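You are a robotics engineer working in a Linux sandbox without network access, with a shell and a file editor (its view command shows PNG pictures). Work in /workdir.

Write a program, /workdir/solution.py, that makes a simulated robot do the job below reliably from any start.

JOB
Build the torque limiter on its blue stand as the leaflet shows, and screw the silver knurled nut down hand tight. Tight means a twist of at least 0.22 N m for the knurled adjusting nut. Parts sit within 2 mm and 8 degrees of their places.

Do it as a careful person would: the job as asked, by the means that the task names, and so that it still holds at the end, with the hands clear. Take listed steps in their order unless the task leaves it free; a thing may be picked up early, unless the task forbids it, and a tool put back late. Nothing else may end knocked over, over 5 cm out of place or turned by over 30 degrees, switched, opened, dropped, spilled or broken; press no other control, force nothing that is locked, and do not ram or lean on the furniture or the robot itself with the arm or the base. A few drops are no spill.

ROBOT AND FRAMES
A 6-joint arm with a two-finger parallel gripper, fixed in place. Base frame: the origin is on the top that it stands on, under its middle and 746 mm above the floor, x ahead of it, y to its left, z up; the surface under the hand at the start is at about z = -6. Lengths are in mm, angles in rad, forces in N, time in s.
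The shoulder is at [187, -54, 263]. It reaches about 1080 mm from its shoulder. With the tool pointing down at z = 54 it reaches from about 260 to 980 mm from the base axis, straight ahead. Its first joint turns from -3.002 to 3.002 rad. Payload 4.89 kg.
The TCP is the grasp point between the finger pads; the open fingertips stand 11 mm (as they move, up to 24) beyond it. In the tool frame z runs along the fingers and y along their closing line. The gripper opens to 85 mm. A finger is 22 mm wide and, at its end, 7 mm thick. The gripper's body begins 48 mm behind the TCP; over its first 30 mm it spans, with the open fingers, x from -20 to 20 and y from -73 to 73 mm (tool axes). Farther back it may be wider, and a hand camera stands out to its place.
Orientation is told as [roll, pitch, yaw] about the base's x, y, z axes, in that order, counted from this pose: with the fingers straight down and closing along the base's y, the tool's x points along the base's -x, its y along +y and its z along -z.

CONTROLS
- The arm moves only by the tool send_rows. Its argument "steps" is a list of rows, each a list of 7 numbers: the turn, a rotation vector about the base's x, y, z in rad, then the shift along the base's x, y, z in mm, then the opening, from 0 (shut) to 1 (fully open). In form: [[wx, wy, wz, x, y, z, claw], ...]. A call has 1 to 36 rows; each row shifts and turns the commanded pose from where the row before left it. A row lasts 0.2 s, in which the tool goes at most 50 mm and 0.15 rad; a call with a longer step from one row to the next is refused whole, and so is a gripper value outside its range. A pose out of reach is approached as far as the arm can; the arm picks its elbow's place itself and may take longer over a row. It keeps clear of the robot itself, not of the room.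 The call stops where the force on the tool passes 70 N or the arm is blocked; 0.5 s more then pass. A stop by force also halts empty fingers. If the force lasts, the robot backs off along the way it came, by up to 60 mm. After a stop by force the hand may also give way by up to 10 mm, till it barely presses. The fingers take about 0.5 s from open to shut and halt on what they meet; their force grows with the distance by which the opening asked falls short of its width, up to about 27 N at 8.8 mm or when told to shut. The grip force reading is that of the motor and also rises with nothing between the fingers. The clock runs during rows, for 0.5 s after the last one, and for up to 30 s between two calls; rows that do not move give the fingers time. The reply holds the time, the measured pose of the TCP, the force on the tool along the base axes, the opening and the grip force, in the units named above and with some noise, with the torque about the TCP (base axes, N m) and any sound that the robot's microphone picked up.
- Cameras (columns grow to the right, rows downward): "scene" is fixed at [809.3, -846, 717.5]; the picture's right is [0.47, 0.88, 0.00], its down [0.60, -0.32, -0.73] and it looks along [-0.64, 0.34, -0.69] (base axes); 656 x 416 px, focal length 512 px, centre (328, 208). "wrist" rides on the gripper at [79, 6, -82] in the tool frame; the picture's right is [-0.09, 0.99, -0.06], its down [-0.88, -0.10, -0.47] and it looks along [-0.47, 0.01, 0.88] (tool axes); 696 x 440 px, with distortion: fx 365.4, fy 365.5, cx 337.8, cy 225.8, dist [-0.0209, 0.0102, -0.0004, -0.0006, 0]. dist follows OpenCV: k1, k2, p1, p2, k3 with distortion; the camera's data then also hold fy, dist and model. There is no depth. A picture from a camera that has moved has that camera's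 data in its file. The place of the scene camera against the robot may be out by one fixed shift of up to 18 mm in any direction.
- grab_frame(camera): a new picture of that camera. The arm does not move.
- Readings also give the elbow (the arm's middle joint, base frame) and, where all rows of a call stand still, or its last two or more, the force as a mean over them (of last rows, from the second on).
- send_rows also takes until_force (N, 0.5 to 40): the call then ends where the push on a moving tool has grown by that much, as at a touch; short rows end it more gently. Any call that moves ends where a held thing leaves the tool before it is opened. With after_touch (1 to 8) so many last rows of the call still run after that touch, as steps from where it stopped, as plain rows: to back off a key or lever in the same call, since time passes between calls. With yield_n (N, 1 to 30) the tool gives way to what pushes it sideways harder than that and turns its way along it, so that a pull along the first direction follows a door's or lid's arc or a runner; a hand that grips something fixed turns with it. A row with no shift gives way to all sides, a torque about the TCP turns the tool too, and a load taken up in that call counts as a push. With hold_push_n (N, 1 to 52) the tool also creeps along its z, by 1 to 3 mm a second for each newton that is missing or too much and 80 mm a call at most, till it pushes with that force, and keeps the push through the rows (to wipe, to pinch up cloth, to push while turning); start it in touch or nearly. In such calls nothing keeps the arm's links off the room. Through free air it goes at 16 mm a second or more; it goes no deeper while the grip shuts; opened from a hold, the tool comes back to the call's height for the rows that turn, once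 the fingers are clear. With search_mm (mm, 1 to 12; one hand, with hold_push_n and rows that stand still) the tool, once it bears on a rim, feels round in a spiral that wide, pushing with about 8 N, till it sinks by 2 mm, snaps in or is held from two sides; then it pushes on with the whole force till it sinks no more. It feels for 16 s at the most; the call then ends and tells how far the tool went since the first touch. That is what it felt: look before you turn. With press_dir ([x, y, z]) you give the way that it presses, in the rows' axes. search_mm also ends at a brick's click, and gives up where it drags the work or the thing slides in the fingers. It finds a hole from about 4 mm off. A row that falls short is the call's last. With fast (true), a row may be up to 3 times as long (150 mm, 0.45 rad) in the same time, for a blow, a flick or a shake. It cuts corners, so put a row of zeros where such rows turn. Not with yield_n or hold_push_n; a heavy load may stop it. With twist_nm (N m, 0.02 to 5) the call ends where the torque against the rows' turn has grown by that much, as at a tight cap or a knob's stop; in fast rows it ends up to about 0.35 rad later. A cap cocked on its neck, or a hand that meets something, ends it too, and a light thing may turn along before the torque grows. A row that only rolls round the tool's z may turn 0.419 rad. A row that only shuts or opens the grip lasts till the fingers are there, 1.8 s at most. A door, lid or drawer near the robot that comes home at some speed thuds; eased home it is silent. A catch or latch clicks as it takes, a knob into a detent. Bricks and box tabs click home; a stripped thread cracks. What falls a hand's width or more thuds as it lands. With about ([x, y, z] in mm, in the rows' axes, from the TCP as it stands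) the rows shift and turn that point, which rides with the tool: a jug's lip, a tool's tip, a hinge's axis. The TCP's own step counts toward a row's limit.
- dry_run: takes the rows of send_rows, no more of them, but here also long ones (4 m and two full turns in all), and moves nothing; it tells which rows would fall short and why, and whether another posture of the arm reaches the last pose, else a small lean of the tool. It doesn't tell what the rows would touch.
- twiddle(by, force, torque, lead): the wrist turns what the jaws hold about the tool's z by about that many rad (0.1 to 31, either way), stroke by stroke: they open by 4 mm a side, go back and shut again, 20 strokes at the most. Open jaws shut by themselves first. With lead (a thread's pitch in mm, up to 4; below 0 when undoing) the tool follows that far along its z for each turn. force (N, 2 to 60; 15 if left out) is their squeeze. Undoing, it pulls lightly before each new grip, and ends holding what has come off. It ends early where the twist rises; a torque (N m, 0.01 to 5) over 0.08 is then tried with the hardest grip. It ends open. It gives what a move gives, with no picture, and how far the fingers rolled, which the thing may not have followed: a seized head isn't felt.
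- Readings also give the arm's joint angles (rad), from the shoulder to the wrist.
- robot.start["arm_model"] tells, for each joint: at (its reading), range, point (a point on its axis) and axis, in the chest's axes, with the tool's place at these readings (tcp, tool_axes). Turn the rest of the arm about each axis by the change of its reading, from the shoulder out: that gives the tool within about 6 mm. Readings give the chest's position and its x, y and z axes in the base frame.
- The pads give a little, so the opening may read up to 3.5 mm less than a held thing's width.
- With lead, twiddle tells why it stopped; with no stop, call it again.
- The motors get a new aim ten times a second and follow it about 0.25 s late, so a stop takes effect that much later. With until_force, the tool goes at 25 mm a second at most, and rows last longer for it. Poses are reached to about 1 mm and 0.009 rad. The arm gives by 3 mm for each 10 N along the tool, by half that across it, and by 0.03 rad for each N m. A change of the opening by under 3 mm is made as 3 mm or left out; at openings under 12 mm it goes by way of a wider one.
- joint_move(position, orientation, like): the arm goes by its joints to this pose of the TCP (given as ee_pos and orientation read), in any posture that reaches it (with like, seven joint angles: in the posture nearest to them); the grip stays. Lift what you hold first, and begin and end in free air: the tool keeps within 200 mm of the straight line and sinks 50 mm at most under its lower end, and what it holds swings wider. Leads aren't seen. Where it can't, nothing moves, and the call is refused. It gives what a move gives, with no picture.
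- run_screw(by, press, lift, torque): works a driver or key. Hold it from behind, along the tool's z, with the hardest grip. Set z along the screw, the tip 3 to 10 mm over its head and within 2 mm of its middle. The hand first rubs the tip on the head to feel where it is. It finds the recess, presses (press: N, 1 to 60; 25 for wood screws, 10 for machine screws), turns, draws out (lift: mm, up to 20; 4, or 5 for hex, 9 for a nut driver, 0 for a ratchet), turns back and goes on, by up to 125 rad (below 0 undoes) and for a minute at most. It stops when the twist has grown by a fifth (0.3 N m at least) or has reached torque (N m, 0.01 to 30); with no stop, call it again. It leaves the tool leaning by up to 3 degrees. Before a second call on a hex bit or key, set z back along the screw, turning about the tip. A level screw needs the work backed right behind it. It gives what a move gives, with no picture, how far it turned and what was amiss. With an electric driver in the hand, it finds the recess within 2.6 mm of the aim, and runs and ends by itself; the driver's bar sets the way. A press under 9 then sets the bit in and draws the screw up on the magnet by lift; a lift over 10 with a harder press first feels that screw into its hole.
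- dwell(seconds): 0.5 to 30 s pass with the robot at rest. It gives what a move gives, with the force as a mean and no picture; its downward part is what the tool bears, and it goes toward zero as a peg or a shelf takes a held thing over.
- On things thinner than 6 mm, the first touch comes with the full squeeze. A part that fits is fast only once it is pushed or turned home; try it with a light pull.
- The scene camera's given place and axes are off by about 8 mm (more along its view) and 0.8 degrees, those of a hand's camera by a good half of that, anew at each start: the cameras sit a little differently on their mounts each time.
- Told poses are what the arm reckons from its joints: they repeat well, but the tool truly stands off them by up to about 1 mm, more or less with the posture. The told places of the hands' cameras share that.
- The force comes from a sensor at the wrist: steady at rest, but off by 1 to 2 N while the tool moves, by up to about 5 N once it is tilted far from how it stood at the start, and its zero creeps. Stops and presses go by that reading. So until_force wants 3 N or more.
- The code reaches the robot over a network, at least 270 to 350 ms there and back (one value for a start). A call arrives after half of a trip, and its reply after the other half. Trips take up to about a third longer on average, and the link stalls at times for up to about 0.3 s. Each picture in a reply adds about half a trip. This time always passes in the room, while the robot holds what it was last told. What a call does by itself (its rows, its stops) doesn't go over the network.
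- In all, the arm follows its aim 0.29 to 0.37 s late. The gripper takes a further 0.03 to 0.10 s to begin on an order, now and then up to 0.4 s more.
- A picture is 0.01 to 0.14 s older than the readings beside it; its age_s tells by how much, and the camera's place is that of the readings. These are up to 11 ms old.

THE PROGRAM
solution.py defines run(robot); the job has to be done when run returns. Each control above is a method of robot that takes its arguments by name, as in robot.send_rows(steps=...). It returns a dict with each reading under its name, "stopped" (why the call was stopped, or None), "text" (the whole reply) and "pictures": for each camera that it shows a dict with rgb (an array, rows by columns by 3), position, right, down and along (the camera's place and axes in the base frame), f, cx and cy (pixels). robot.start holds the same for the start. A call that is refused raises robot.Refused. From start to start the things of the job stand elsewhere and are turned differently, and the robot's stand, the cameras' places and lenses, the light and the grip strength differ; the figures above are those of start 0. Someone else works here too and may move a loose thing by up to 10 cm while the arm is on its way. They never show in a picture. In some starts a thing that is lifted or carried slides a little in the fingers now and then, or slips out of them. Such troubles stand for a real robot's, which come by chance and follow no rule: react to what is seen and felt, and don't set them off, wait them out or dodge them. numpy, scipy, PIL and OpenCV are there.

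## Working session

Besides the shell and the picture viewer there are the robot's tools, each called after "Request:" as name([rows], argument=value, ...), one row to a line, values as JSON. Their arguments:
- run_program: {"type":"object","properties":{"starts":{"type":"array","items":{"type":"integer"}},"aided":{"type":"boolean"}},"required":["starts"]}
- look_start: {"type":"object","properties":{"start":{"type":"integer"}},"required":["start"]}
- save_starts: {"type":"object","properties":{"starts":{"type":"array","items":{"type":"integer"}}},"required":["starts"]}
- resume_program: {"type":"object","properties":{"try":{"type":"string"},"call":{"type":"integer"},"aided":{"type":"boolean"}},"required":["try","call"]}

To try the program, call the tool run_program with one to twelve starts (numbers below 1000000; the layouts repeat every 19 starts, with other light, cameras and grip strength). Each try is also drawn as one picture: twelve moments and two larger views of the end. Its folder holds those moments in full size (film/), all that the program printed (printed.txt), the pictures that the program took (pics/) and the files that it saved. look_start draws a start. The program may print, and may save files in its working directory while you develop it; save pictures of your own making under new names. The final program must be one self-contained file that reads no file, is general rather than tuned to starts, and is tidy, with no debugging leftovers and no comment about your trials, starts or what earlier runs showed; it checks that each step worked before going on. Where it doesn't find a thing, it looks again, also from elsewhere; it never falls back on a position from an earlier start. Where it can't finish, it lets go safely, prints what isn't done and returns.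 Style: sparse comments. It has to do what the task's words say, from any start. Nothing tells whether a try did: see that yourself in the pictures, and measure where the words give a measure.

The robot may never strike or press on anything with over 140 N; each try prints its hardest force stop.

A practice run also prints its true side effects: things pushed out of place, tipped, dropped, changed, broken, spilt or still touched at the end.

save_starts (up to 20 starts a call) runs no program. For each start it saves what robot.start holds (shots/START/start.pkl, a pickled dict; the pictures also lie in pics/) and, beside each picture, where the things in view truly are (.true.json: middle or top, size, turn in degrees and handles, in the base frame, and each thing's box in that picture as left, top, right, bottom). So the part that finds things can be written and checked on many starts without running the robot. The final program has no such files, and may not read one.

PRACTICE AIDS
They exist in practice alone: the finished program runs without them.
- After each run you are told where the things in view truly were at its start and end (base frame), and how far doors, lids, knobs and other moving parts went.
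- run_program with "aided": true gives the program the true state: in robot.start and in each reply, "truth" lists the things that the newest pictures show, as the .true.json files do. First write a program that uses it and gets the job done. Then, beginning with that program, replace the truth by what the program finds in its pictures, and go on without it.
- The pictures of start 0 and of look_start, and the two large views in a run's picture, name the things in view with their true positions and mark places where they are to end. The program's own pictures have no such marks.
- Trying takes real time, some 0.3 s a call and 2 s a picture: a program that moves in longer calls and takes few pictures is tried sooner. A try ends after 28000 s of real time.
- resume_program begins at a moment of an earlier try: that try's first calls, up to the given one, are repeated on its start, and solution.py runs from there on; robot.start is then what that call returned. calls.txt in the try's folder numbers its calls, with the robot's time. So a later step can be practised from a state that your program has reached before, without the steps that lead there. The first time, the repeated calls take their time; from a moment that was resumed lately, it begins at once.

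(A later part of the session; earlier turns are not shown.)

```bash
cd /workdir && python3 dev/sum.py 011; ls runs | tail -30; cat dev/build.sh; cat dev/wrap.py
```

```text
100 L5 cal0.93,0.99 | lin i 89 h97(0.5 -0.3 0.5 p-0) L1.5 E0.1 | bus i 95 h95(-0.3 -0.4 1.1 p0) L1.2 E-0.5 | spr i 81 h73(0.1 -0.3 0.6 p1) L0.3 E0.1 | lin i 88 h95(0.3 -0.3 0.8 p-0) L2.2 E-0.1 | pla i 90 h91(0.2 -0.3 0.0 p-1) L0.5 E-0.5 | nut i 93 h83(0.4 -0.3 0.1 p-0) L4.8 tw tw tw! E0.1 744s
107 L12 cal1.05,0.32 !!measure_stand:"the pictures of the stand don't agree") SPOT cal0.96,0.98 | lin i 95 h94(-0.9 0.5 1.3 p0) L2.8 E-0.1 | bus i i i i i i i 89 h91(-0.9 0.5 0.5 p-0) L0.4 E-0.7 | spr i 90 h85(-0.6 0.6 0.8 p-0) L1.0 E-0.4 | lin i 88 h94(-0.7 0.5 0.2 p-0) L2.3 E-0.2 | pla i 91 h84(-0.9 0.5 0.3 p-0) L0.9 E-0.2 | nut i 100 h81(-0.2 0.5 -0.1 p-0) L5.0 tw tw tw! E-0.3 895s
108 L13 cal1.07,0.95 | lin i 91 S[0.7, 0.3, -0.2, -0.1] h86(-0.8 0.6 0.0 p-1) L1.4 E-0.4 | bus i 90 h88(-1.3 0.6 0.4 p0) L1.3 E-0.8 | spr i 88 S[0.64, 0.3, -0.3, -0.2] h82(-0.9 0.7 0.4 p-0) L-1.1 E-0.5 | lin i 92 S[0.67, 0.4, -0.0, -0.1] h85(-0.3 0.6 0.1 p-1) L2.0 E-0.3 | pla i 89 S[0.7, 0.7, -0.2, -0.1] h78(-0.7 0.6 0.3 p0) L1.5 E-0.2 | nut i 93 S[0.67, 0.3, -0.2, -0.1] h86(-0.5 0.6 -0.4 p-0) L6.7 tw tw tw! E-0.2 754s
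110 L15 cal1.00,0.94 | lin i 91 h88(0.1 -0.3 0.4 p-0) L1.4 E0.1 | bus i 89 h87(-1.0 -0.3 1.0 p-0) L0.6 E-0.4 | spr i 91 !!pick:"it isn't between the fingers") i 90 h86(-0.7 -0.2 2.9 p0) L0.4 E0.0 | lin i 93 h88(-0.2 -0.3 0.5 p-0) L3.1 E0.1 | pla i 95 h79(-0.4 -0.3 0.9 p-0) L2.1 E0.2 | nut i 97 h84(0.2 -0.2 0.3 p-0) L5.0 tw tw tw! E0.0 748s
111 L16 cal1.05,0.96 | lin i 81 h94(1.4 -0.1 0.6 p-0) L0.9 E-0.0 | bus i 95 h93(-0.1 -0.1 0.5 p-0) L0.6 E-0.6 | spr i 85 h66(0.5 0.1 -0.7 p0) L-1.5 E0.0 | lin i i i i i i i i i i i i !!find:"the lining wasn't found") 683s
96 L1 cal1.07,0.97 | lin i 90 h94(0.3 -0.4 3.4 p0) L5.1 E-0.2 | bus i 95 h81(-0.9 -0.5 1.0 p0) L1.0 E-0.8 | spr i 88 h90(-0.2 -0.4 0.4 p0) L0.2 E0.1 | lin i 94 h93(-0.3 -0.4 0.0 p-1) L1.1 E-0.2 | pla i 93 h79(-0.3 -0.4 0.2 p-0) L1.1 E-0.1 | nut i 100 h91(-0.6 -0.5 0.2 p-0) L6.4 tw tw tw! E0.2 752s
97 L2 cal1.04,0.99 | lin i 85 h94(1.0 -0.1 0.6 p-0) L2.3 E0.2 | bus i 93 h90(0.1 -0.1 1.4 p0) L1.3 E-0.9 | spr i 81 THUD !!check_stand:'row 3: the held thing left the tool i 73 h75(0.7 -0.1 0.5 p1) L-1.5 E0.2 | lin i 87 h94(0.3 -0.1 0.6 p-1) L3.5 E0.2 | pla i 88 h91(1.5 -0.2 0.0 p-1) L1.6 E0.1 | nut i 98 h76(1.1 -0.2 0.3 p-0) L4.8 tw tw tw! E0.1 739s
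99 L4 cal1.06,0.95 | lin i 92 h96(-0.4 0.5 -0.1 p-1) L1.9 E0.1 | bus i 90 h93(-0.8 0.5 0.5 p-0) L0.7 E-0.3 | spr i 94 h72(-0.3 0.7 0.7 p-0) L0.6 E-0.1 | lin i 93 h95(-0.8 0.5 -0.3 p-1) L3.1 E-0.0 | pla i 95 h77(0.0 0.5 -0.3 p-1) L0.1 E0.2 | nut i 99 h81(-0.1 0.5 -0.1 p-0) L5.8 tw tw tw! E0.3 702s
005_start17
005_start2
005_start4
005_start6
006_start17
007_start0
007_start17
008_start0
008_start17
009_start100
009_start101
009_start105
009_start107
009_start108
009_start109
009_start110
009_start111
009_start113
009_start96
009_start97
009_start99
010_start105
011_start100
011_start107
011_start108
011_start110
011_start111
011_start96
011_start97
011_start99
#!/bin/bash
cd /workdir; cat src/*.py dev/wrap.py "$@" > solution.py; python3 -m py_compile solution.py && wc -l src/*.py | tail -1


# ======== dev logging
import pickle, time, traceback, functools
np.set_printoptions(precision=2, suppress=True, linewidth=220)
_LOG = open('log.txt', 'w'); _S = dict(n=0, job=None, calls=0, ctx='')
def log(*a): print(*a, file=_LOG, flush=True)
def fm(x):
    if isinstance(x, Ring): return x.name
    if isinstance(x, Pose): return 'P(%s y%.1f l%s)' % (x.at.round(1), np.degrees(x.yaw), np.degrees(x.lean[:2]).round(1))
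    if isinstance(x, View): return 'V%s' % getattr(x, 'num', '')
    if isinstance(x, (tuple, list)): return '[' + ', '.join(map(fm, x[:6])) + ']'
    if isinstance(x, (float, np.floating)): return '%.2f' % x
    if isinstance(x, (Job, Hand)) or callable(x): return ''
    return str(x)
def traced(f, name, enter=False):
    @functools.wraps(f)
    def g(*a, **k):
        if enter:
            log('>', name, *[fm(x) for x in a], '#%d' % _S['calls']); old = _S['ctx']; _S['ctx'] = name + ''.join(x.name for x in a if isinstance(x, Ring))
        try: r = f(*a, **k)
        except (Setback, Trouble) as e:
            log('!', name, repr(e)); raise
        finally:
            if enter: _S['ctx'] = old
        if name in ('put_on', 'press_on'): log('< rel', name, '%.1f' % (r - a[0].on_hub(a[2])[2] - a[1].height))
        if name == 'follow_stand': log('< rel stand %.2f' % r[0], (r[1].at - a[1].at)[:2].round(1), '%.1f' % np.degrees(wrap(r[1].yaw - a[1].yaw)))
        if r is not None or not enter: log('<', name, *([] if enter else [fm(x) for x in a[:2]]), '=', fm(r))
        return r
    return g
for _n in [n for n in vars(Job) if callable(vars(Job)[n]) and n not in ('__init__', 'on_hub', 'size', 'viewpoint', 'crowding', 'check_hold', 'look_from', 'holds', 'stand_guesses', 'grasp_on_shaft')]: setattr(Job, _n, traced(getattr(Job, _n), _n, True))
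for _n in ('fit_lying_ring', 'fit_held_ring', 'calibrate', 'stand_candidates', 'nearest_leaflet', 'follow_stand'): globals()[_n] = traced(globals()[_n], _n)
class Spy:
    def __init__(s, r): s.r = r; s.start = r.start; s.Refused = r.Refused
    def __getattr__(s, n):
        def f(**k):
            if 'HOOK' in globals(): HOOK(s.r, n, k)
            r = getattr(s.r, n)(**k); _S['calls'] += 1
            if n == 'grab_frame': _S['pic'] = r['pictures'][k['camera']]; _S['truth'] = r.get('truth')
            elif 'ee_pos' in r:
                d = np.sum(k['steps'], 0)[3:6].round(1) if 'steps' in k else ''
                log('     .', _S['calls'], n[:4], d, *['%s%.3g' % (a[0], b) for a, b in k.items() if a != 'steps'], 't', r['t'], r['ee_pos'], r['orientation'], 'F', r['ft_force'], r['wrist_torque'], 'o', r['opening'], (r['stopped'] or '').replace('stopped in ', '').replace('the force on the tool', 'F')[:38], r.get('fingers rolled', ''), *[l for l in r['text'].split('\n') if 'sound' in l or 'heard' in l])
            return r
        return f
_look = Hand.look
def look(self, camera='wrist'):
    v = _look(self, camera); v.num = _S['n']; _S['n'] += 1; j = _S['job']
    pickle.dump(dict(pic=_S['pic'], truth=_S['truth'], last={k: x for k, x in self.reading.items() if k != 'pictures'}, fix=self.fix if camera == 'wrist' else np.zeros(6), mount=tuple(getattr(self, 'mount', ())), stand=tuple(getattr(j, 'stand', ())), scale=getattr(j, 'scale', 1)), open('%03d_%s.pkl' % (v.num, _S['ctx'] if camera == 'wrist' else 'scene'), 'wb'))
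    return v
Hand.look = look
_init = Job.__init__
def init(self, robot): _S['job'] = self; _init(self, robot)
Job.__init__ = init
_run = run
def run(robot):
    t0 = time.time()
    try: _run(Spy(robot))
    except Exception: log(traceback.format_exc()); print(traceback.format_exc()[-600:])
    log('real time', time.time() - t0)
```

```bash
cd /workdir && cat src/a_vision.py
```

```text
"""Builds the torque limiter on its blue stand and screws the knurled nut down hand tight."""
from collections import namedtuple
from contextlib import suppress
from copy import copy
from itertools import product

import cv2
import numpy as np
from scipy.spatial.transform import Rotation

# Proportions of the kit in mm; its scale is measured on the stand. Rings: outer and inner radius, height, bevel.
RING_SIZES = {
    "lining": (21.9, 12.4, 4.0, 0.45),
    "bush": (15.4, 12.3, 5.8, 0.7),
    "sprocket": (29.85, 15.9, 6.0, 0.0),
    "plate": (21.9, 12.4, 6.0, 0.1),
    "nut": (20.9, 12.3, 16.0, 0.0),
}
TEETH, TOOTH_ROOT, PLATE_FLAT = 18, 24.2, 11.1
STAND_HALF, FLANGE_RADIUS = np.array([74.3, 54.3]), 21.8
BOARD_TOP, STAND_TOP, PEG_SEAT, FLANGE_TOP, SHAFT_TOP = 12.0, 20.0, 24.0, 50.0, 79.0

# The leaflet's order, with the height at which each part comes to rest.
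STACK = (("lining", 50.0), ("bush", 54.0), ("sprocket", 54.0), ("lining", 60.0), ("plate", 64.0), ("nut", 70.0))
THREAD_PITCH = 1.5
# Twists asked for in turn, in N m: the later ones are for fingers that slip on the nut before the first is reached.
NUT_TWISTS = (0.35, 0.35, 0.35, 0.35, 0.29, 0.25)

UP = np.array([0.0, 0.0, 1.0])


# ---------------------------------------------------------------- geometry

def rotation(vector):
    return cv2.Rodrigues(np.asarray(vector, float))[0]


def heading(angle):
    return np.stack([np.cos(angle), np.sin(angle), np.zeros_like(angle)], -1)


def wrap(angle, period=2 * np.pi):
    return (angle + period / 2) % period - period / 2


def unit(v):
    return v / np.maximum(np.linalg.norm(v, axis=-1, keepdims=True), 1e-9)


def flat_distance(a, b):
    return np.linalg.norm((a - b)[..., :2], axis=-1)


def lean_of(normal):
    """The rotation vector that takes the vertical to this direction."""
    return unit(np.cross(UP, normal)) * np.arccos(np.clip(normal[2], -1, 1))


def grid(half, step):
    g = np.arange(-round(half / step), round(half / step) + 1) * step
    x, y = np.meshgrid(g, g)
    return np.stack([x, y, 0 * x], -1).astype(float)


class Pose(namedtuple("Pose", "at axes")):
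    """A place and three axes. A ring's place is the middle of its upper face."""

    @staticmethod
    def of(at, yaw=0.0, lean=(0, 0, 0)):
        return Pose(np.array(at, float), rotation(lean) @ rotation(yaw * UP))

    @property
    def normal(self):
        return self.axes[:, 2]

    @property
    def lean(self):
        return lean_of(self.normal)

    @property
    def tilt(self):
        return np.linalg.norm(self.lean)

    @property
    def yaw(self):
        x = rotation(-self.lean) @ self.axes[:, 0]
        return np.arctan2(x[1], x[0])

    def moved(self, shift, turn=(0, 0, 0)):
        return Pose(self.at + shift, rotation(turn) @ self.axes)

    def then(self, other):
        return Pose(self.at + self.axes @ other.at, self.axes @ other.axes)

    def inverse(self):
        return Pose(-self.at @ self.axes, self.axes.T)

    def place(self, outline):
        points, tangents = outline
        return self.at + points @ self.axes.T, tangents @ self.axes.T


def turn_between(a, b):
    return Rotation.from_matrix(b.axes @ a.axes.T).as_rotvec()


def curve(radius, count):
    """Points and tangents of a closed curve whose radius is a number or a function of the angle."""
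    def points(a):
        return heading(a) * (radius(a)[:, None] if callable(radius) else radius)
    angles = (np.arange(count) + 0.5) * 2 * np.pi / count
    return points(angles), unit(points(angles + 1e-3) - points(angles - 1e-3))


def joined(*outlines):
    return tuple(np.vstack(part) for part in zip(*outlines))


class Ring(namedtuple("Ring", "name scale outer inner height bevel walls", defaults=[0])):
    """A part's shape. `walls` tells how many of its walls, from the outside, can't be told from its face."""

    @staticmethod
    def of(name, scale):
        return Ring(name, scale, *(scale * size for size in RING_SIZES[name]))

    @property
    def width(self):
        return 2 * self.outer

    def looks(self):
        return [self._replace(walls=walls) for walls in range(3 if self.bevel else 1)]

    def drop(self, tilt):
        """How far its lowest point lies below the middle of its upper face."""
        return self.outer * np.sin(tilt) + self.height * np.cos(tilt)

    def rims(self, pose, view, count=72, plain=False):
        """The outer and inner edge as this view sees them, in the ring's own axes."""
        def teeth(a):
            return np.interp(np.abs(wrap(a * TEETH)) / np.pi, [0.13, 0.66], [self.outer, TOOTH_ROOT * self.scale])

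        def flats(a):
            return np.minimum(self.inner, PLATE_FLAT * self.scale / np.maximum(np.abs(np.sin(a)), 0.1))

        rims = [curve(teeth, 8 * TEETH) if self.name == "sprocket" and not plain else curve(self.outer, count),
                curve(flats if self.name == "plate" and not plain else self.inner, count)]
        eye = (view.at - pose.at) @ pose.axes
        for i, (points, tangents) in enumerate(rims):
            wall_shows = (-1) ** i * (np.cross(tangents, UP) * (eye - points)).sum(1) > 0
            points[:, 2] = np.where(wall_shows & (i < self.walls), self.bevel - self.height, -self.bevel)
        return rims


def stand_outline(pose, scale, view, flange=True):
    """The stand's silhouette as this view sees it. The stand's place is the middle of its foot."""
    eye = (view.at - pose.at) @ pose.axes / scale
    parts = []
    for out in heading(np.arange(4) * np.pi / 2):
        along = np.cross(UP, out)
        reach, length = np.abs(out[:2]) @ STAND_HALF, np.abs(along[:2]) @ STAND_HALF
        if eye @ out < reach:
            points = out * reach + STAND_TOP * UP + np.outer(np.linspace(-0.93, 0.93, 24) * length, along)
            parts.append((points, np.tile(along, (len(points), 1))))
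    if flange:
        points, tangents = curve(FLANGE_RADIUS, 96)
        clear = unit(points) @ unit(eye * [1, 1, 0]) > -0.7
        parts.append((points[clear] + FLANGE_TOP * UP, tangents[clear]))
    points, tangents = joined(*parts)
    return pose.place((points * scale, tangents))


# ---------------------------------------------------------------- pictures

def edge_field(image, blur):
    """Edge directions as doubled angles, with a length that saturates with the contrast."""
    soft = cv2.GaussianBlur(image, (0, 0), blur)
    gx, gy = (cv2.Sobel(soft, cv2.CV_32F, dx, 1 - dx) * (blur / 8) for dx in (1, 0))
    xx, yy, xy = (gx * gx).sum(2), (gy * gy).sum(2), (gx * gy).sum(2)
    return np.dstack([xx - yy, 2 * xy]) / (xx + yy + 30.0)[..., None]


def lookup(image, uv):
    flat = np.asarray(uv, np.float32).reshape(len(uv), -1, 2)
    return cv2.remap(image, flat, None, cv2.INTER_LINEAR).reshape(uv.shape[:-1] + image.shape[2:])


class View:
    """A picture with its camera. `fix` corrects the camera's place and turn, in its own axes."""

    def __init__(self, picture, fix=np.zeros(6)):
        self.image = cv2.GaussianBlur(np.asarray(picture["rgb"], np.float32), (0, 0), 0.7)
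        self.field = edge_field(self.image, 1.5)
        u, _, vt = np.linalg.svd(np.array([picture["right"], picture["down"], picture["along"]], float).T)
        self.told = Pose(np.array(picture["position"], float), u @ vt)
        self.focal = np.array([picture["f"], picture.get("fy", picture["f"])])
        self.centre = np.array([picture["cx"], picture["cy"]])
        self.dist = np.array(picture.get("dist", np.zeros(5)), float)
        self.grey = self.bench_colour()
        self.correct(fix)

    def bench_colour(self):
        pixels = self.image[::6, ::6].reshape(-1, 3) + 1
        level = pixels.mean(1)
        plain = (level > 55) & (level < 215) & (np.ptp(pixels, axis=1) < 0.33 * level)
        return np.median(pixels[plain] if plain.sum() > 50 else pixels, axis=0)

    def correct(self, fix):
        self.at, self.axes = self.told.then(Pose(fix[:3], rotation(fix[3:])))

    def project(self, points):
        q = (points - self.at) @ self.axes
        depth = np.maximum(q[..., 2], 1e-3)
        x, y = np.clip(q[..., 0] / depth, -3, 3), np.clip(q[..., 1] / depth, -3, 3)
        k1, k2, p1, p2, k3 = self.dist
        r = np.minimum(x * x + y * y, 2.5)
        gain = 1 + r * (k1 + r * (k2 + r * k3))
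        u = x * gain + 2 * p1 * x * y + p2 * (r + 2 * x * x)
        v = y * gain + 2 * p2 * x * y + p1 * (r + 2 * y * y)
        return np.stack([u, v], -1) * self.focal + self.centre

    def along_ray(self, point, z):
        """The point at height z that is seen in the same direction."""
        return point + (self.at - point) * (z - point[2]) / (self.at - point)[2]

    def shows(self, uv, margin=4):
        size = np.array(self.image.shape[1::-1])
        return ((uv > margin) & (uv < size - 1 - margin)).all(-1)

    def colours(self, points):
        """The colours at these points, relative to the bench's."""
        return (lookup(self.image, self.project(points)) + 4) / (self.grey + 4)

    def normals(self, points, tangents):
        along = unit(self.project(points + 0.1 * tangents) - self.project(points))
        return along[:, ::-1] * [1, -1]

    def agreement(self, outline, shifts):
        """How well the picture's edges follow the outline at each of the shifts, up to 1."""
        nx, ny = self.normals(*outline).T
        field = lookup(self.field, self.project(outline[0] + shifts[:, None]))
        return (field[..., 0] * (nx * nx - ny * ny) + field[..., 1] * 2 * nx * ny).mean(1)

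    def contrast(self, outline):
        uv, normal = self.project(outline[0]), self.normals(*outline)
        step = lookup(self.image, uv + normal) - lookup(self.image, uv - normal)
        return (np.sqrt(np.linalg.norm(step, axis=1)) * self.shows(uv)).mean()

    def edges(self, outline, reach):
        """The edge pixel next to each point of the outline, with its normal and a weight."""
        uv, normal = self.project(outline[0]), self.normals(*outline)
        steps = np.arange(-reach - 1, reach + 1.01, 0.5)
        lines = uv[:, None] + steps[:, None] * normal[:, None]
        side = (normal[:, ::-1] * [1, -1])[:, None]
        profile = sum(lookup(self.image, lines + k * side) for k in (-1, 0, 1)) / 3
        slope = np.linalg.norm(profile[:, 2:] - profile[:, :-2], axis=2)
        before, middle, after, steps = slope[:, :-2], slope[:, 1:-1], slope[:, 2:], steps[2:-2]
        merit = ((middle > before) & (middle >= after)) * middle / (middle + 10) * np.exp(-0.5 * (steps / reach) ** 2)
        best = np.arange(len(uv)), merit.argmax(1)
        a, b, c = before[best], middle[best], after[best]
        weight = np.clip((b - 3) / 10, 0, 1) * (merit[best] > 0) * self.shows(uv, reach + 2)
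        offset = steps[best[1]] + 0.25 * (a - c) / np.minimum(a - 2 * b + c, -1e-6)
        return uv + np.where(weight > 0, offset, 0)[:, None] * normal, normal, weight


def fit_edges(views, model, slack, reaches=(5, 3, 2), first=None):
    """Fits the parameters of model(x), one outline a view, to the edges. Also gives the share that fits."""
    slack = np.asarray(slack, float)
    x = np.zeros(len(slack))

    def misses(x):
        return np.concatenate([((view.project(outline[0]) - uv) * normal).sum(1)
                               for view, outline, (uv, normal, _) in zip(views, model(x * slack), found)])

    for reach in reaches:
        found = [view.edges(outline, reach) for view, outline in zip(views, first or model(x * slack))]
        strength = np.concatenate([weight for _, _, weight in found])
        first = None
        for _ in range(5):
            miss = misses(x)
            slopes = np.array([misses(x + 1e-3 * e) - miss for e in np.eye(len(x))]) / 1e-3
            spread = max(0.4, 1.5 * np.median(np.abs(miss)))
            weight = strength / (1 + (miss / spread) ** 2)
            x = x - np.linalg.solve(slopes * weight @ slopes.T + np.eye(len(x)), slopes @ (weight * miss) + x)
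    fits = (np.abs(misses(x)) < 1.0) & (strength > 0.1)
    shown = sum(view.shows(view.project(outline[0])).sum() for view, outline in zip(views, model(x * slack)))
    return x * slack, fits.sum() / max(shown, 0.5 * len(fits))


def peaks(score, floor, apart, most):
    """Row and column of the highest peaks of a map."""
    score = score.copy()
    for _ in range(most):
        _, value, _, (column, row) = cv2.minMaxLoc(score)
        if value < floor:
            return
        yield row, column
        cv2.circle(score, (column, row), apart, -1, -1)


# ---------------------------------------------------------------- finding the stand

def stand_candidates(view, bench):
    """(score, pose) of the blue patches that are shaped like the stand, the best first."""
    step = 4
    points, window = grid(1100, step) + bench * UP, grid(130, step)

    def blue(height):
        r, g, b = np.moveaxis(view.colours(points + height * UP), -1, 0)
        return ((b > 1.3 * r) & (b > 1.08 * g)).astype(np.float32)

    footprint = blue(STAND_TOP) * blue(4)
    yaws = np.radians(np.arange(0, 180, 5))
    maps = []
    for yaw in yaws:
        outside = (np.abs(window @ rotation(yaw * UP))[..., :2] - STAND_HALF).max(-1)
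        face, border = (outside < 0) & (outside > -24), (outside > 2) & (outside < 24)
        maps.append(cv2.filter2D(footprint, -1, face / face.sum() - border / border.sum()))
    radius = np.linalg.norm(window, axis=-1)
    hub, around = radius < 20, (radius > 24) & (radius < 36)
    hub_score = cv2.filter2D(blue(FLANGE_TOP - 4), -1, around / around.sum() - hub / hub.sum())
    score = np.sqrt(np.maximum(np.max(maps, 0), 0) * np.maximum(cv2.dilate(hub_score, np.ones((7, 7))), 0))
    which = np.argmax(maps, 0)
    return [(score[at], Pose.of(points[at], yaws[which[at]])) for at in peaks(score, 0.35, 25, 3)]


def fit_stand(view, pose, scale):
    """The stand's pose in one view, sought round a rough guess, and the share that fits."""
    shifts = grid(14, 1.0).reshape(-1, 3)
    ray = (view.at - pose.at - 30 * UP) * 0.04
    guesses = [pose.moved(k * ray, turn * UP) for k in (-2, -1, 0, 1, 2) for turn in (-0.04, 0, 0.04)]
    scores = np.array([view.agreement(stand_outline(g, scale, view), shifts) for g in guesses])
    i, j = np.unravel_index(scores.argmax(), scores.shape)
    guess = guesses[i].moved(shifts[j])
    outline = guess.inverse().place(stand_outline(guess, scale, view))
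    x, share = fit_edges([view], lambda x: [guess.moved(x[:3], x[3] * UP).place(outline)], [5, 5, 10, 0.1])
    return guess.moved(x[:3], x[3] * UP), share


def follow_stand(view, guess, scale):
    """The share that fits and the stand's pose on the bench, by the outline of its foot close to a guess."""
    outline = guess.inverse().place(stand_outline(guess, scale, view, flange=False))
    x, share = fit_edges([view], lambda x: [guess.moved(x * [1, 1, 0], x * UP).place(outline)], [3, 3, 0.05])
    return share, guess.moved(x * [1, 1, 0], x * UP)


def calibrate(views, poses, mount):
    """The hand camera's correction and the stand's pose and scale, from the stand's pose in several views."""
    outlines = [pose.inverse().place(stand_outline(pose, 1.0, view)) for view, pose in zip(views, poses)]

    def unpack(x):
        fix = np.r_[mount.axes.T @ [x[0], x[1], 0], x[2:5]]
        return fix, poses[0].moved(x[5:8], x[8] * UP), float(1 + x[9])

    def model(x):
        fix, stand, scale = unpack(x)
        for view in views:
            view.correct(fix)
        bevelled = [np.where(p[:, 2:] < FLANGE_TOP - 1, p * (1 + x[10]) + x[11] * UP, p) for p, _ in outlines]
        return [stand.place((points * scale, outline[1])) for points, outline in zip(bevelled, outlines)]

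    slack = [4, 4, 0.008, 0.008, 0.008, 20, 20, 30, 0.1, 0.1, 0.002, 0.2]
    x, share = fit_edges(views, model, slack, (2, 3, 2), [p.place(o) for p, o in zip(poses, outlines)])
    return (*unpack(x), share)


# ---------------------------------------------------------------- finding the rings

def face_colours(view, ring, pose, across):
    outer = TOOTH_ROOT * ring.scale if ring.name == "sprocket" else ring.outer
    return view.colours(pose.place(curve(ring.inner + across * (outer - ring.inner), 36))[0])


def is_paper(colours):
    return colours.min(-1) > 1.25


def woodiness(colours):
    r, g, b = np.moveaxis(colours, -1, 0)
    return np.clip((r / b - 1.25) / 0.25, 0, 1) * (r > 1.05 * g) * (g > b) * (g > 0.6)


def looks_like(view, ring, pose, leeway=1.0):
    if is_paper(view.colours(pose.place(curve(ring.outer + 10, 36))[0])).mean() > 0.5:
        return False
    r, g, b = np.median(face_colours(view, ring, pose, 0.55), axis=0)
    if ring.name in ("lining", "bush"):
        return leeway * r > max(1.18 * g, 1.4 * b)
    if max(r / g, g / r) > 1.18 * leeway or max(r / b, b / r) > 1.4 * leeway ** 2:
        return False
    return g < 0.9 * leeway if ring.name == "plate" else g * leeway > 0.7


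def stands_out(view, ring, pose):
    """How much of the ring's face is of one colour that ends at its rims, up to 1."""
    def tone(colours):
        return np.log(np.maximum(colours, 0.02)) @ np.array([[3, 0, 0], [-3, 2, 1], [0, -2, 0]])

    face = np.median(tone(face_colours(view, ring, pose, 0.55)), axis=0)
    shares = []
    for (points, _), across, side in zip(ring.rims(pose, view, 36, True), (0.72, 0.35), (1, -1)):
        beyond = pose.at + (points + 3 * side * unit(points * [1, 1, 0])) @ pose.axes.T
        on, off = (np.linalg.norm(tone(colours) - face, axis=1)
                   for colours in (face_colours(view, ring, pose, across), view.colours(beyond)))
        shares.append(np.clip(2 * (off - on) / (off + on + 0.1), 0, 1).mean())
    return min(shares)


def ring_candidates(view, ring, bench):
    """Places where the view shows two ovals about one middle, of about this ring's size and colour."""
    step = 1.25
    points = view.along_ray(view.at + view.axes[:, 2], bench + PEG_SEAT * ring.scale) + grid(400, step)
    field = edge_field(lookup(view.image, view.project(points)), 0.8)
    shapes = [(size, 1, 0) for size in (0.92, 0.97, 1.02)]
    shapes += [(0.98, squash, a) for squash in (0.6, 0.8, 1.15) for a in np.arange(6) * np.pi / 6]
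    best = np.zeros(field.shape[:2], np.float32)
    for size, squash, angle in shapes:
        warp = rotation(angle * UP) @ np.diag([squash, 1, 1]) * size / step
        scores = []
        for radius in (ring.inner - 0.6,) if ring.name == "sprocket" else (ring.inner - 0.6, ring.outer):
            spots, tangents = (part @ warp.T for part in curve(radius, 64))
            tx, ty, _ = unit(tangents).T
            kernel = np.zeros((61, 61, 2), np.float32)
            column, row, _ = np.rint(spots + 30).astype(int).T
            np.add.at(kernel, (row, column), np.c_[ty * ty - tx * tx, -2 * tx * ty] / 64)
            scores.append(np.maximum(sum(cv2.filter2D(field[..., k], -1, kernel[..., k]) for k in (0, 1)), 0))
        best = np.maximum(best, np.sqrt(cv2.dilate(scores[0], np.ones((3, 3))) * scores[-1]))
    places = [points[at] for at in peaks(best, 0.33, 14, 40)]
    return [place for place in places if looks_like(view, ring, Pose.of(place), 1.1)][:7]


def best_yaw(views, ring, pose):
    """The pose, turned about its own axis so that the teeth or the flats match."""
    period = {"sprocket": 2 * np.pi / TEETH, "plate": np.pi}.get(ring.name)
    if period is None:
        return pose
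    turned = [pose.moved(0, a * pose.normal) for a in np.arange(-period / 2, period / 2, 0.05)]
    return max(turned, key=lambda p: sum(view.contrast(p.place(joined(*ring.rims(p, view)))) for view in views))


Fit = namedtuple("Fit", "merit pose")


def ranked(fits):
    return sorted(fits, key=lambda fit: -fit.merit)


def refine_ring(views, ring, pose, slack):
    for reaches in ((3, 2), (2, 1.5)):
        start = best_yaw(views, ring, pose)
        outlines = [joined(*ring.rims(start, view)) for view in views]
        x, share = fit_edges(views, lambda x: list(map(start.moved(x[:3], x[3:]).place, outlines)), slack, reaches)
        pose = start.moved(x[:3], x[3:])
    clear = np.mean([stands_out(view, ring, pose) for view in views])
    return Fit(np.sqrt(share * clear) * any(looks_like(view, ring, pose) for view in views), pose)


def fit_ring(views, ring, guesses, shifts, slack, tries=2):
    """The best fit of a ring near one of the guesses, with any of the shifts. Its merit goes up to 1."""
    fits = []
    for look in ring.looks():
        rough = []
        for guess in guesses:
            rims = [look.rims(guess, view, 28, True)[ring.name == "sprocket":] for view in views]
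            score = sum(view.agreement(guess.place(joined(*rim)), shifts) for view, rim in zip(views, rims))
            rough.append(Fit(score.max(), guess.moved(shifts[score.argmax()])))
        fits += [refine_ring(views, look, pose, slack) for _, pose in ranked(rough)[:tries]]
    return ranked(fits)[0]


def over_stand(points, stand, scale, margin):
    return (np.abs((points - stand.at) @ stand.axes)[..., :2] < STAND_HALF * scale + margin).all(-1)


def fit_lying_ring(views, ring, stand, near):
    """Fits a ring that the first view shows in the direction of `near`: flat on a known level, or else leaning."""
    shifts = grid(4, 0.8).reshape(-1, 3)

    def resting(level, lean=(0, 0, 0)):
        z = stand.at[2] + level * ring.scale + ring.drop(np.linalg.norm(lean))
        return Pose.of(views[0].along_ray(near, z), 0, lean)

    levels = (0, STAND_TOP) if over_stand(resting(STAND_TOP).at, stand, ring.scale, 5) else (0, BOARD_TOP, PEG_SEAT)
    flat = fit_ring(views, ring, [resting(level) for level in levels], shifts, [3, 3, 0, 0, 0, 0.1], 3)
    if flat.merit > 0.9:
        return flat
    leans = [lean for lean in grid(1.0, 0.2).reshape(-1, 3) if np.linalg.norm(lean) < 1.05]
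    guesses = [resting(level, lean) for lean in leans for level in range(0, 32 if np.linalg.norm(lean) < 0.3 else 22, 4)]
    free = fit_ring(views, ring, guesses, shifts, [3, 3, 1, 0.1, 0.1, 0.1])
    rests = -6 < free.pose.at[2] - ring.drop(free.pose.tilt) - stand.at[2] < 36
    differs = free.pose.tilt > 0.35 or np.linalg.norm(free.pose.at - flat.pose.at) > 7
    return free if rests and free.merit > flat.merit + (0.05 if differs else 0.15) else flat


def fit_held_ring(views, ring, expected):
    """Fits a ring that may have slid or tipped between the fingers. Views and poses are in the hand's axes."""
    shifts = grid(11, 0.8).reshape(-1, 3)
    shifts, slack = shifts[np.abs(shifts[:, 1]) < 1], [2, 0.5, 2, 0.01, 0.1, 0.1]
    guesses = [expected.moved(dz * UP, (0, pitch, 0)) for dz in range(-9, 10, 3) for pitch in np.linspace(-0.8, 0.8, 17)]
    still, slid = fit_ring(views, ring, [expected], shifts, slack), fit_ring(views, ring, guesses, shifts, slack, 5)
    return slid if slid.merit > still.merit + 0.05 else still


# ---------------------------------------------------------------- what is in the way

def obstacles(views, middle, stand, scale):
    """Points around `middle`, and how surely something stands there that is higher than it."""
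    points = middle + grid(70, 1.0)
    matches = []
    for rise in np.arange(4, 34, 2.5):
        a, b = (edge_field(lookup(view.image, view.project(points + rise * UP)) / 2, 1.0) for view in views)
        matches.append((a * b).sum(-1))
    taken = np.clip(np.max(matches, 0) - 0.15, 0, 0.4) / 0.4
    level = (middle - stand.at)[2] / scale
    if level < STAND_TOP - 2:
        taken += 2 * over_stand(points, stand, scale, 2)
    if level < BOARD_TOP - 2:
        taken += np.min([woodiness(view.colours(points + (BOARD_TOP - level) * scale * UP)) for view in views], 0)
    taken += 2 * (flat_distance(points, stand.at) < 30 * scale)
    return points.reshape(-1, 3), taken.ravel()


def nearest_leaflet(views, point):
    """The nearest point of the bench, if any, that wide white paper covers in the first view that shows it."""
    points = point + grid(300, 4)
    covered, shown = np.zeros((2, *points.shape[:2]), bool)
    for view in views:
        white = is_paper(view.colours(points)).astype(np.uint8)
        for cleaning in (cv2.MORPH_CLOSE, cv2.MORPH_OPEN):
            white = cv2.morphologyEx(white, cleaning, np.ones((3, 3)))
        _, labels, stats, _ = cv2.connectedComponentsWithStats(white)
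        covered |= (labels > 0) & (stats[labels, cv2.CC_STAT_AREA] > 300) & ~shown
        shown |= view.shows(view.project(points), 30)
    paper = points[covered]
    return paper[np.linalg.norm(paper - point, axis=1).argmin()] if len(paper) else None


def board_candidates(view, stand):
    """The middles of wide wooden patches near the stand."""
    points = stand.at + grid(700, 5) + BOARD_TOP * UP
    wood = woodiness(view.colours(points))
    score = cv2.GaussianBlur(wood, (0, 0), 14) - cv2.GaussianBlur(wood, (0, 0), 40)
    score *= np.clip(2 - np.linalg.norm(points - stand.at, axis=-1) / 260, 0, 1)
    return [points[at] for at in peaks(score, 0.1, 40, 3)]
```

```bash
cd /workdir && cat src/b_hand.py
```

```text
# ---------------------------------------------------------------- the hand

class Setback(Exception):
    """A step went wrong and may be tried again."""


class Trouble(Exception):
    """A step can't be done."""


def tip_length(opening):
    """How far the fingertips stand beyond the TCP."""
    return np.interp(opening, [0, 15, 31, 44.5, 52.3, 60.5, 70.6, 85], [24, 24.2, 23.5, 21.9, 20.6, 18.9, 16.3, 11])


def bearing(point):
    """The hand's yaw that keeps its camera on the robot's side of this point."""
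    return np.arctan2(point[1], point[0] - 60)


def reachable(pose):
    """The pose, drawn in or out as far as the arm's reach demands."""
    x, y, z = pose.at + 242 * pose.normal - [60, 0, 263]
    radius, longest = np.hypot(x, y), np.hypot(np.sqrt(812 ** 2 - z * z) + 100, 127)
    return pose.moved((np.clip(radius, 235, longest) - radius) * unit(np.array([x, y, 0])))


class Hand:
    """The gripper. In its pose z points away from the fingers, they close along y, the camera is at -x."""

    def __init__(self, robot):
        self.robot = robot
        self.reading = robot.start
        self.aim = self.pose
        self.opening = 85.0
        self.fix = np.zeros(6)
        self.mount = self.pose.inverse().then(self.look().told)

    @property
    def pose(self):
        axes = Rotation.from_euler("xyz", self.reading["orientation"]).as_matrix()
        return Pose(np.array(self.reading["ee_pos"], float), axes)

    @property
    def tips(self):
        return self.pose.at - tip_length(self.reading["opening"]) * self.pose.normal

    def look(self, camera="wrist"):
        picture = self.robot.grab_frame(camera=camera)["pictures"][camera]
        return View(picture, self.fix if camera == "wrist" else np.zeros(6))

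    def own_view(self, view):
        """The same picture with its camera in the hand's axes."""
        own = copy(view)
        own.told = self.mount
        own.correct(self.fix)
        return own

    def send(self, steps, **limits):
        rows = [[*map(float, step), float(np.clip(self.opening / 85, 0, 1))] for step in steps]
        for i in range(0, len(rows), 36):
            self.reading = self.robot.send_rows(steps=rows[i:i + 36], **limits)
            if self.reading["stopped"]:
                break
        stopped = self.reading["stopped"]
        if stopped and (not limits or "left the tool" in stopped):
            self.aim = self.pose
            raise Setback(stopped)
        return stopped

    def follow(self, path, rest=0, **limits):
        """Runs through the poses, one a row. Tells whether a limit stopped it."""
        path = [self.aim, *path]
        steps = [np.r_[turn_between(a, b), b.at - a.at] for a, b in zip(path, path[1:])]
        stopped = self.send(steps + [np.zeros(6)] * rest, **limits)
        pose, self.aim = self.pose, path[-1]
        if stopped:
            way = unit(path[-1].at - path[0].at)
            nearest = min(path, key=lambda p: np.linalg.norm(np.r_[p.at - pose.at, 50 * turn_between(p, pose)]))
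            self.aim = nearest.moved((pose.at - nearest.at) @ way * way)
        miss, twist = pose.at - self.aim.at, turn_between(self.aim, pose)
        if np.linalg.norm(miss) > 4 or np.linalg.norm(twist) > 0.04:
            self.aim = pose
        elif not limits:
            self.aim = self.aim.moved(0.3 * miss, 0.3 * twist)
        return bool(stopped)

    def move(self, goal, step=35.0, rest=0, **limits):
        """Goes straight to a pose, at step mm a row, without winding up the wrist."""
        start = self.aim
        yaw, end_yaw = (bearing(p.at) + wrap(p.yaw - bearing(p.at)) for p in (start, goal))
        shift, turn, tilt = goal.at - start.at, end_yaw - yaw, goal.lean - start.lean
        count = int(max(np.linalg.norm(shift) / step, (abs(turn) + np.linalg.norm(tilt)) / 0.14)) + 1
        shares = np.arange(1, count + 1) / count
        return self.follow([Pose.of(start.at + k * shift, yaw + k * turn, start.lean + k * tilt) for k in shares],
                           rest, **limits)

    def travel(self, goal, height):
        """Goes to a pose by way of this height at least, in an arc round the robot."""
        start, end = (reachable(p.moved(max(height - p.at[2], 0) * UP)) for p in (self.aim, goal))
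        if start.at[2] > self.aim.at[2] + 2:
            self.move(start)
        if abs(bearing(end.at) - bearing(start.at)) > 1.2:
            angle = (bearing(start.at) + bearing(end.at)) / 2
            self.move(Pose.of(500 * heading(angle) + end.at[2] * UP, angle))
        if end.at[2] > goal.at[2] + 2:
            self.move(end)
        self.move(reachable(goal), rest=1)

    def settle(self, goal):
        """Takes out the small sideways error that a move leaves."""
        for _ in range(4):
            miss = (goal.at - self.pose.at) * [1, 1, 0]
            if np.linalg.norm(miss) < 0.4:
                return
            self.move(self.aim.moved(0.7 * miss), until_force=20)

    def approach(self, goal):
        """Goes to a pose along the fingers, feeling its way. Tells how far short of it something stopped them."""
        near = goal.moved(min((self.aim.at - goal.at) @ goal.normal, 22) * goal.normal)
        if not self.move(near, 5, until_force=8):
            self.settle(near)
            self.move(self.aim.moved((goal.at - self.pose.at) @ goal.normal * goal.normal), 2, until_force=5)
        return (self.pose.at - goal.at) @ goal.normal

    def wriggle(self, axis, rise, step, sway, **limits):
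        """Goes up or down while twisting to and fro about an upright axis, so that a close fit doesn't jam."""
        count = 4 * int(abs(rise) / step / 4 + 1)
        offset = Pose(self.aim.at - axis, self.aim.axes)
        return self.follow([Pose.of(axis + rise * k / count * UP, sway * np.sin(k * np.pi / 4)).then(offset)
                            for k in range(1, count + 1)], **limits)

    def feel(self, lowest):
        """The height of what lies under the fingertips, read while they press on it; `lowest` if there is nothing."""
        if self.move(self.aim.moved((lowest - self.tips[2]) * UP), 1.5, until_force=5):
            self.move(self.aim.moved(-2.5 * UP), 1.0, rest=2, until_force=30)
        return self.tips[2]

    def grip(self, opening):
        self.opening = min(opening, 85)
        self.send([np.zeros(6)] * 3)
        return self.reading["opening"]

    def twiddle(self, **arguments):
        self.reading = self.robot.twiddle(**arguments)
        self.aim, self.opening = self.pose, self.reading["opening"]
        return self.reading["stopped"] or ""
```

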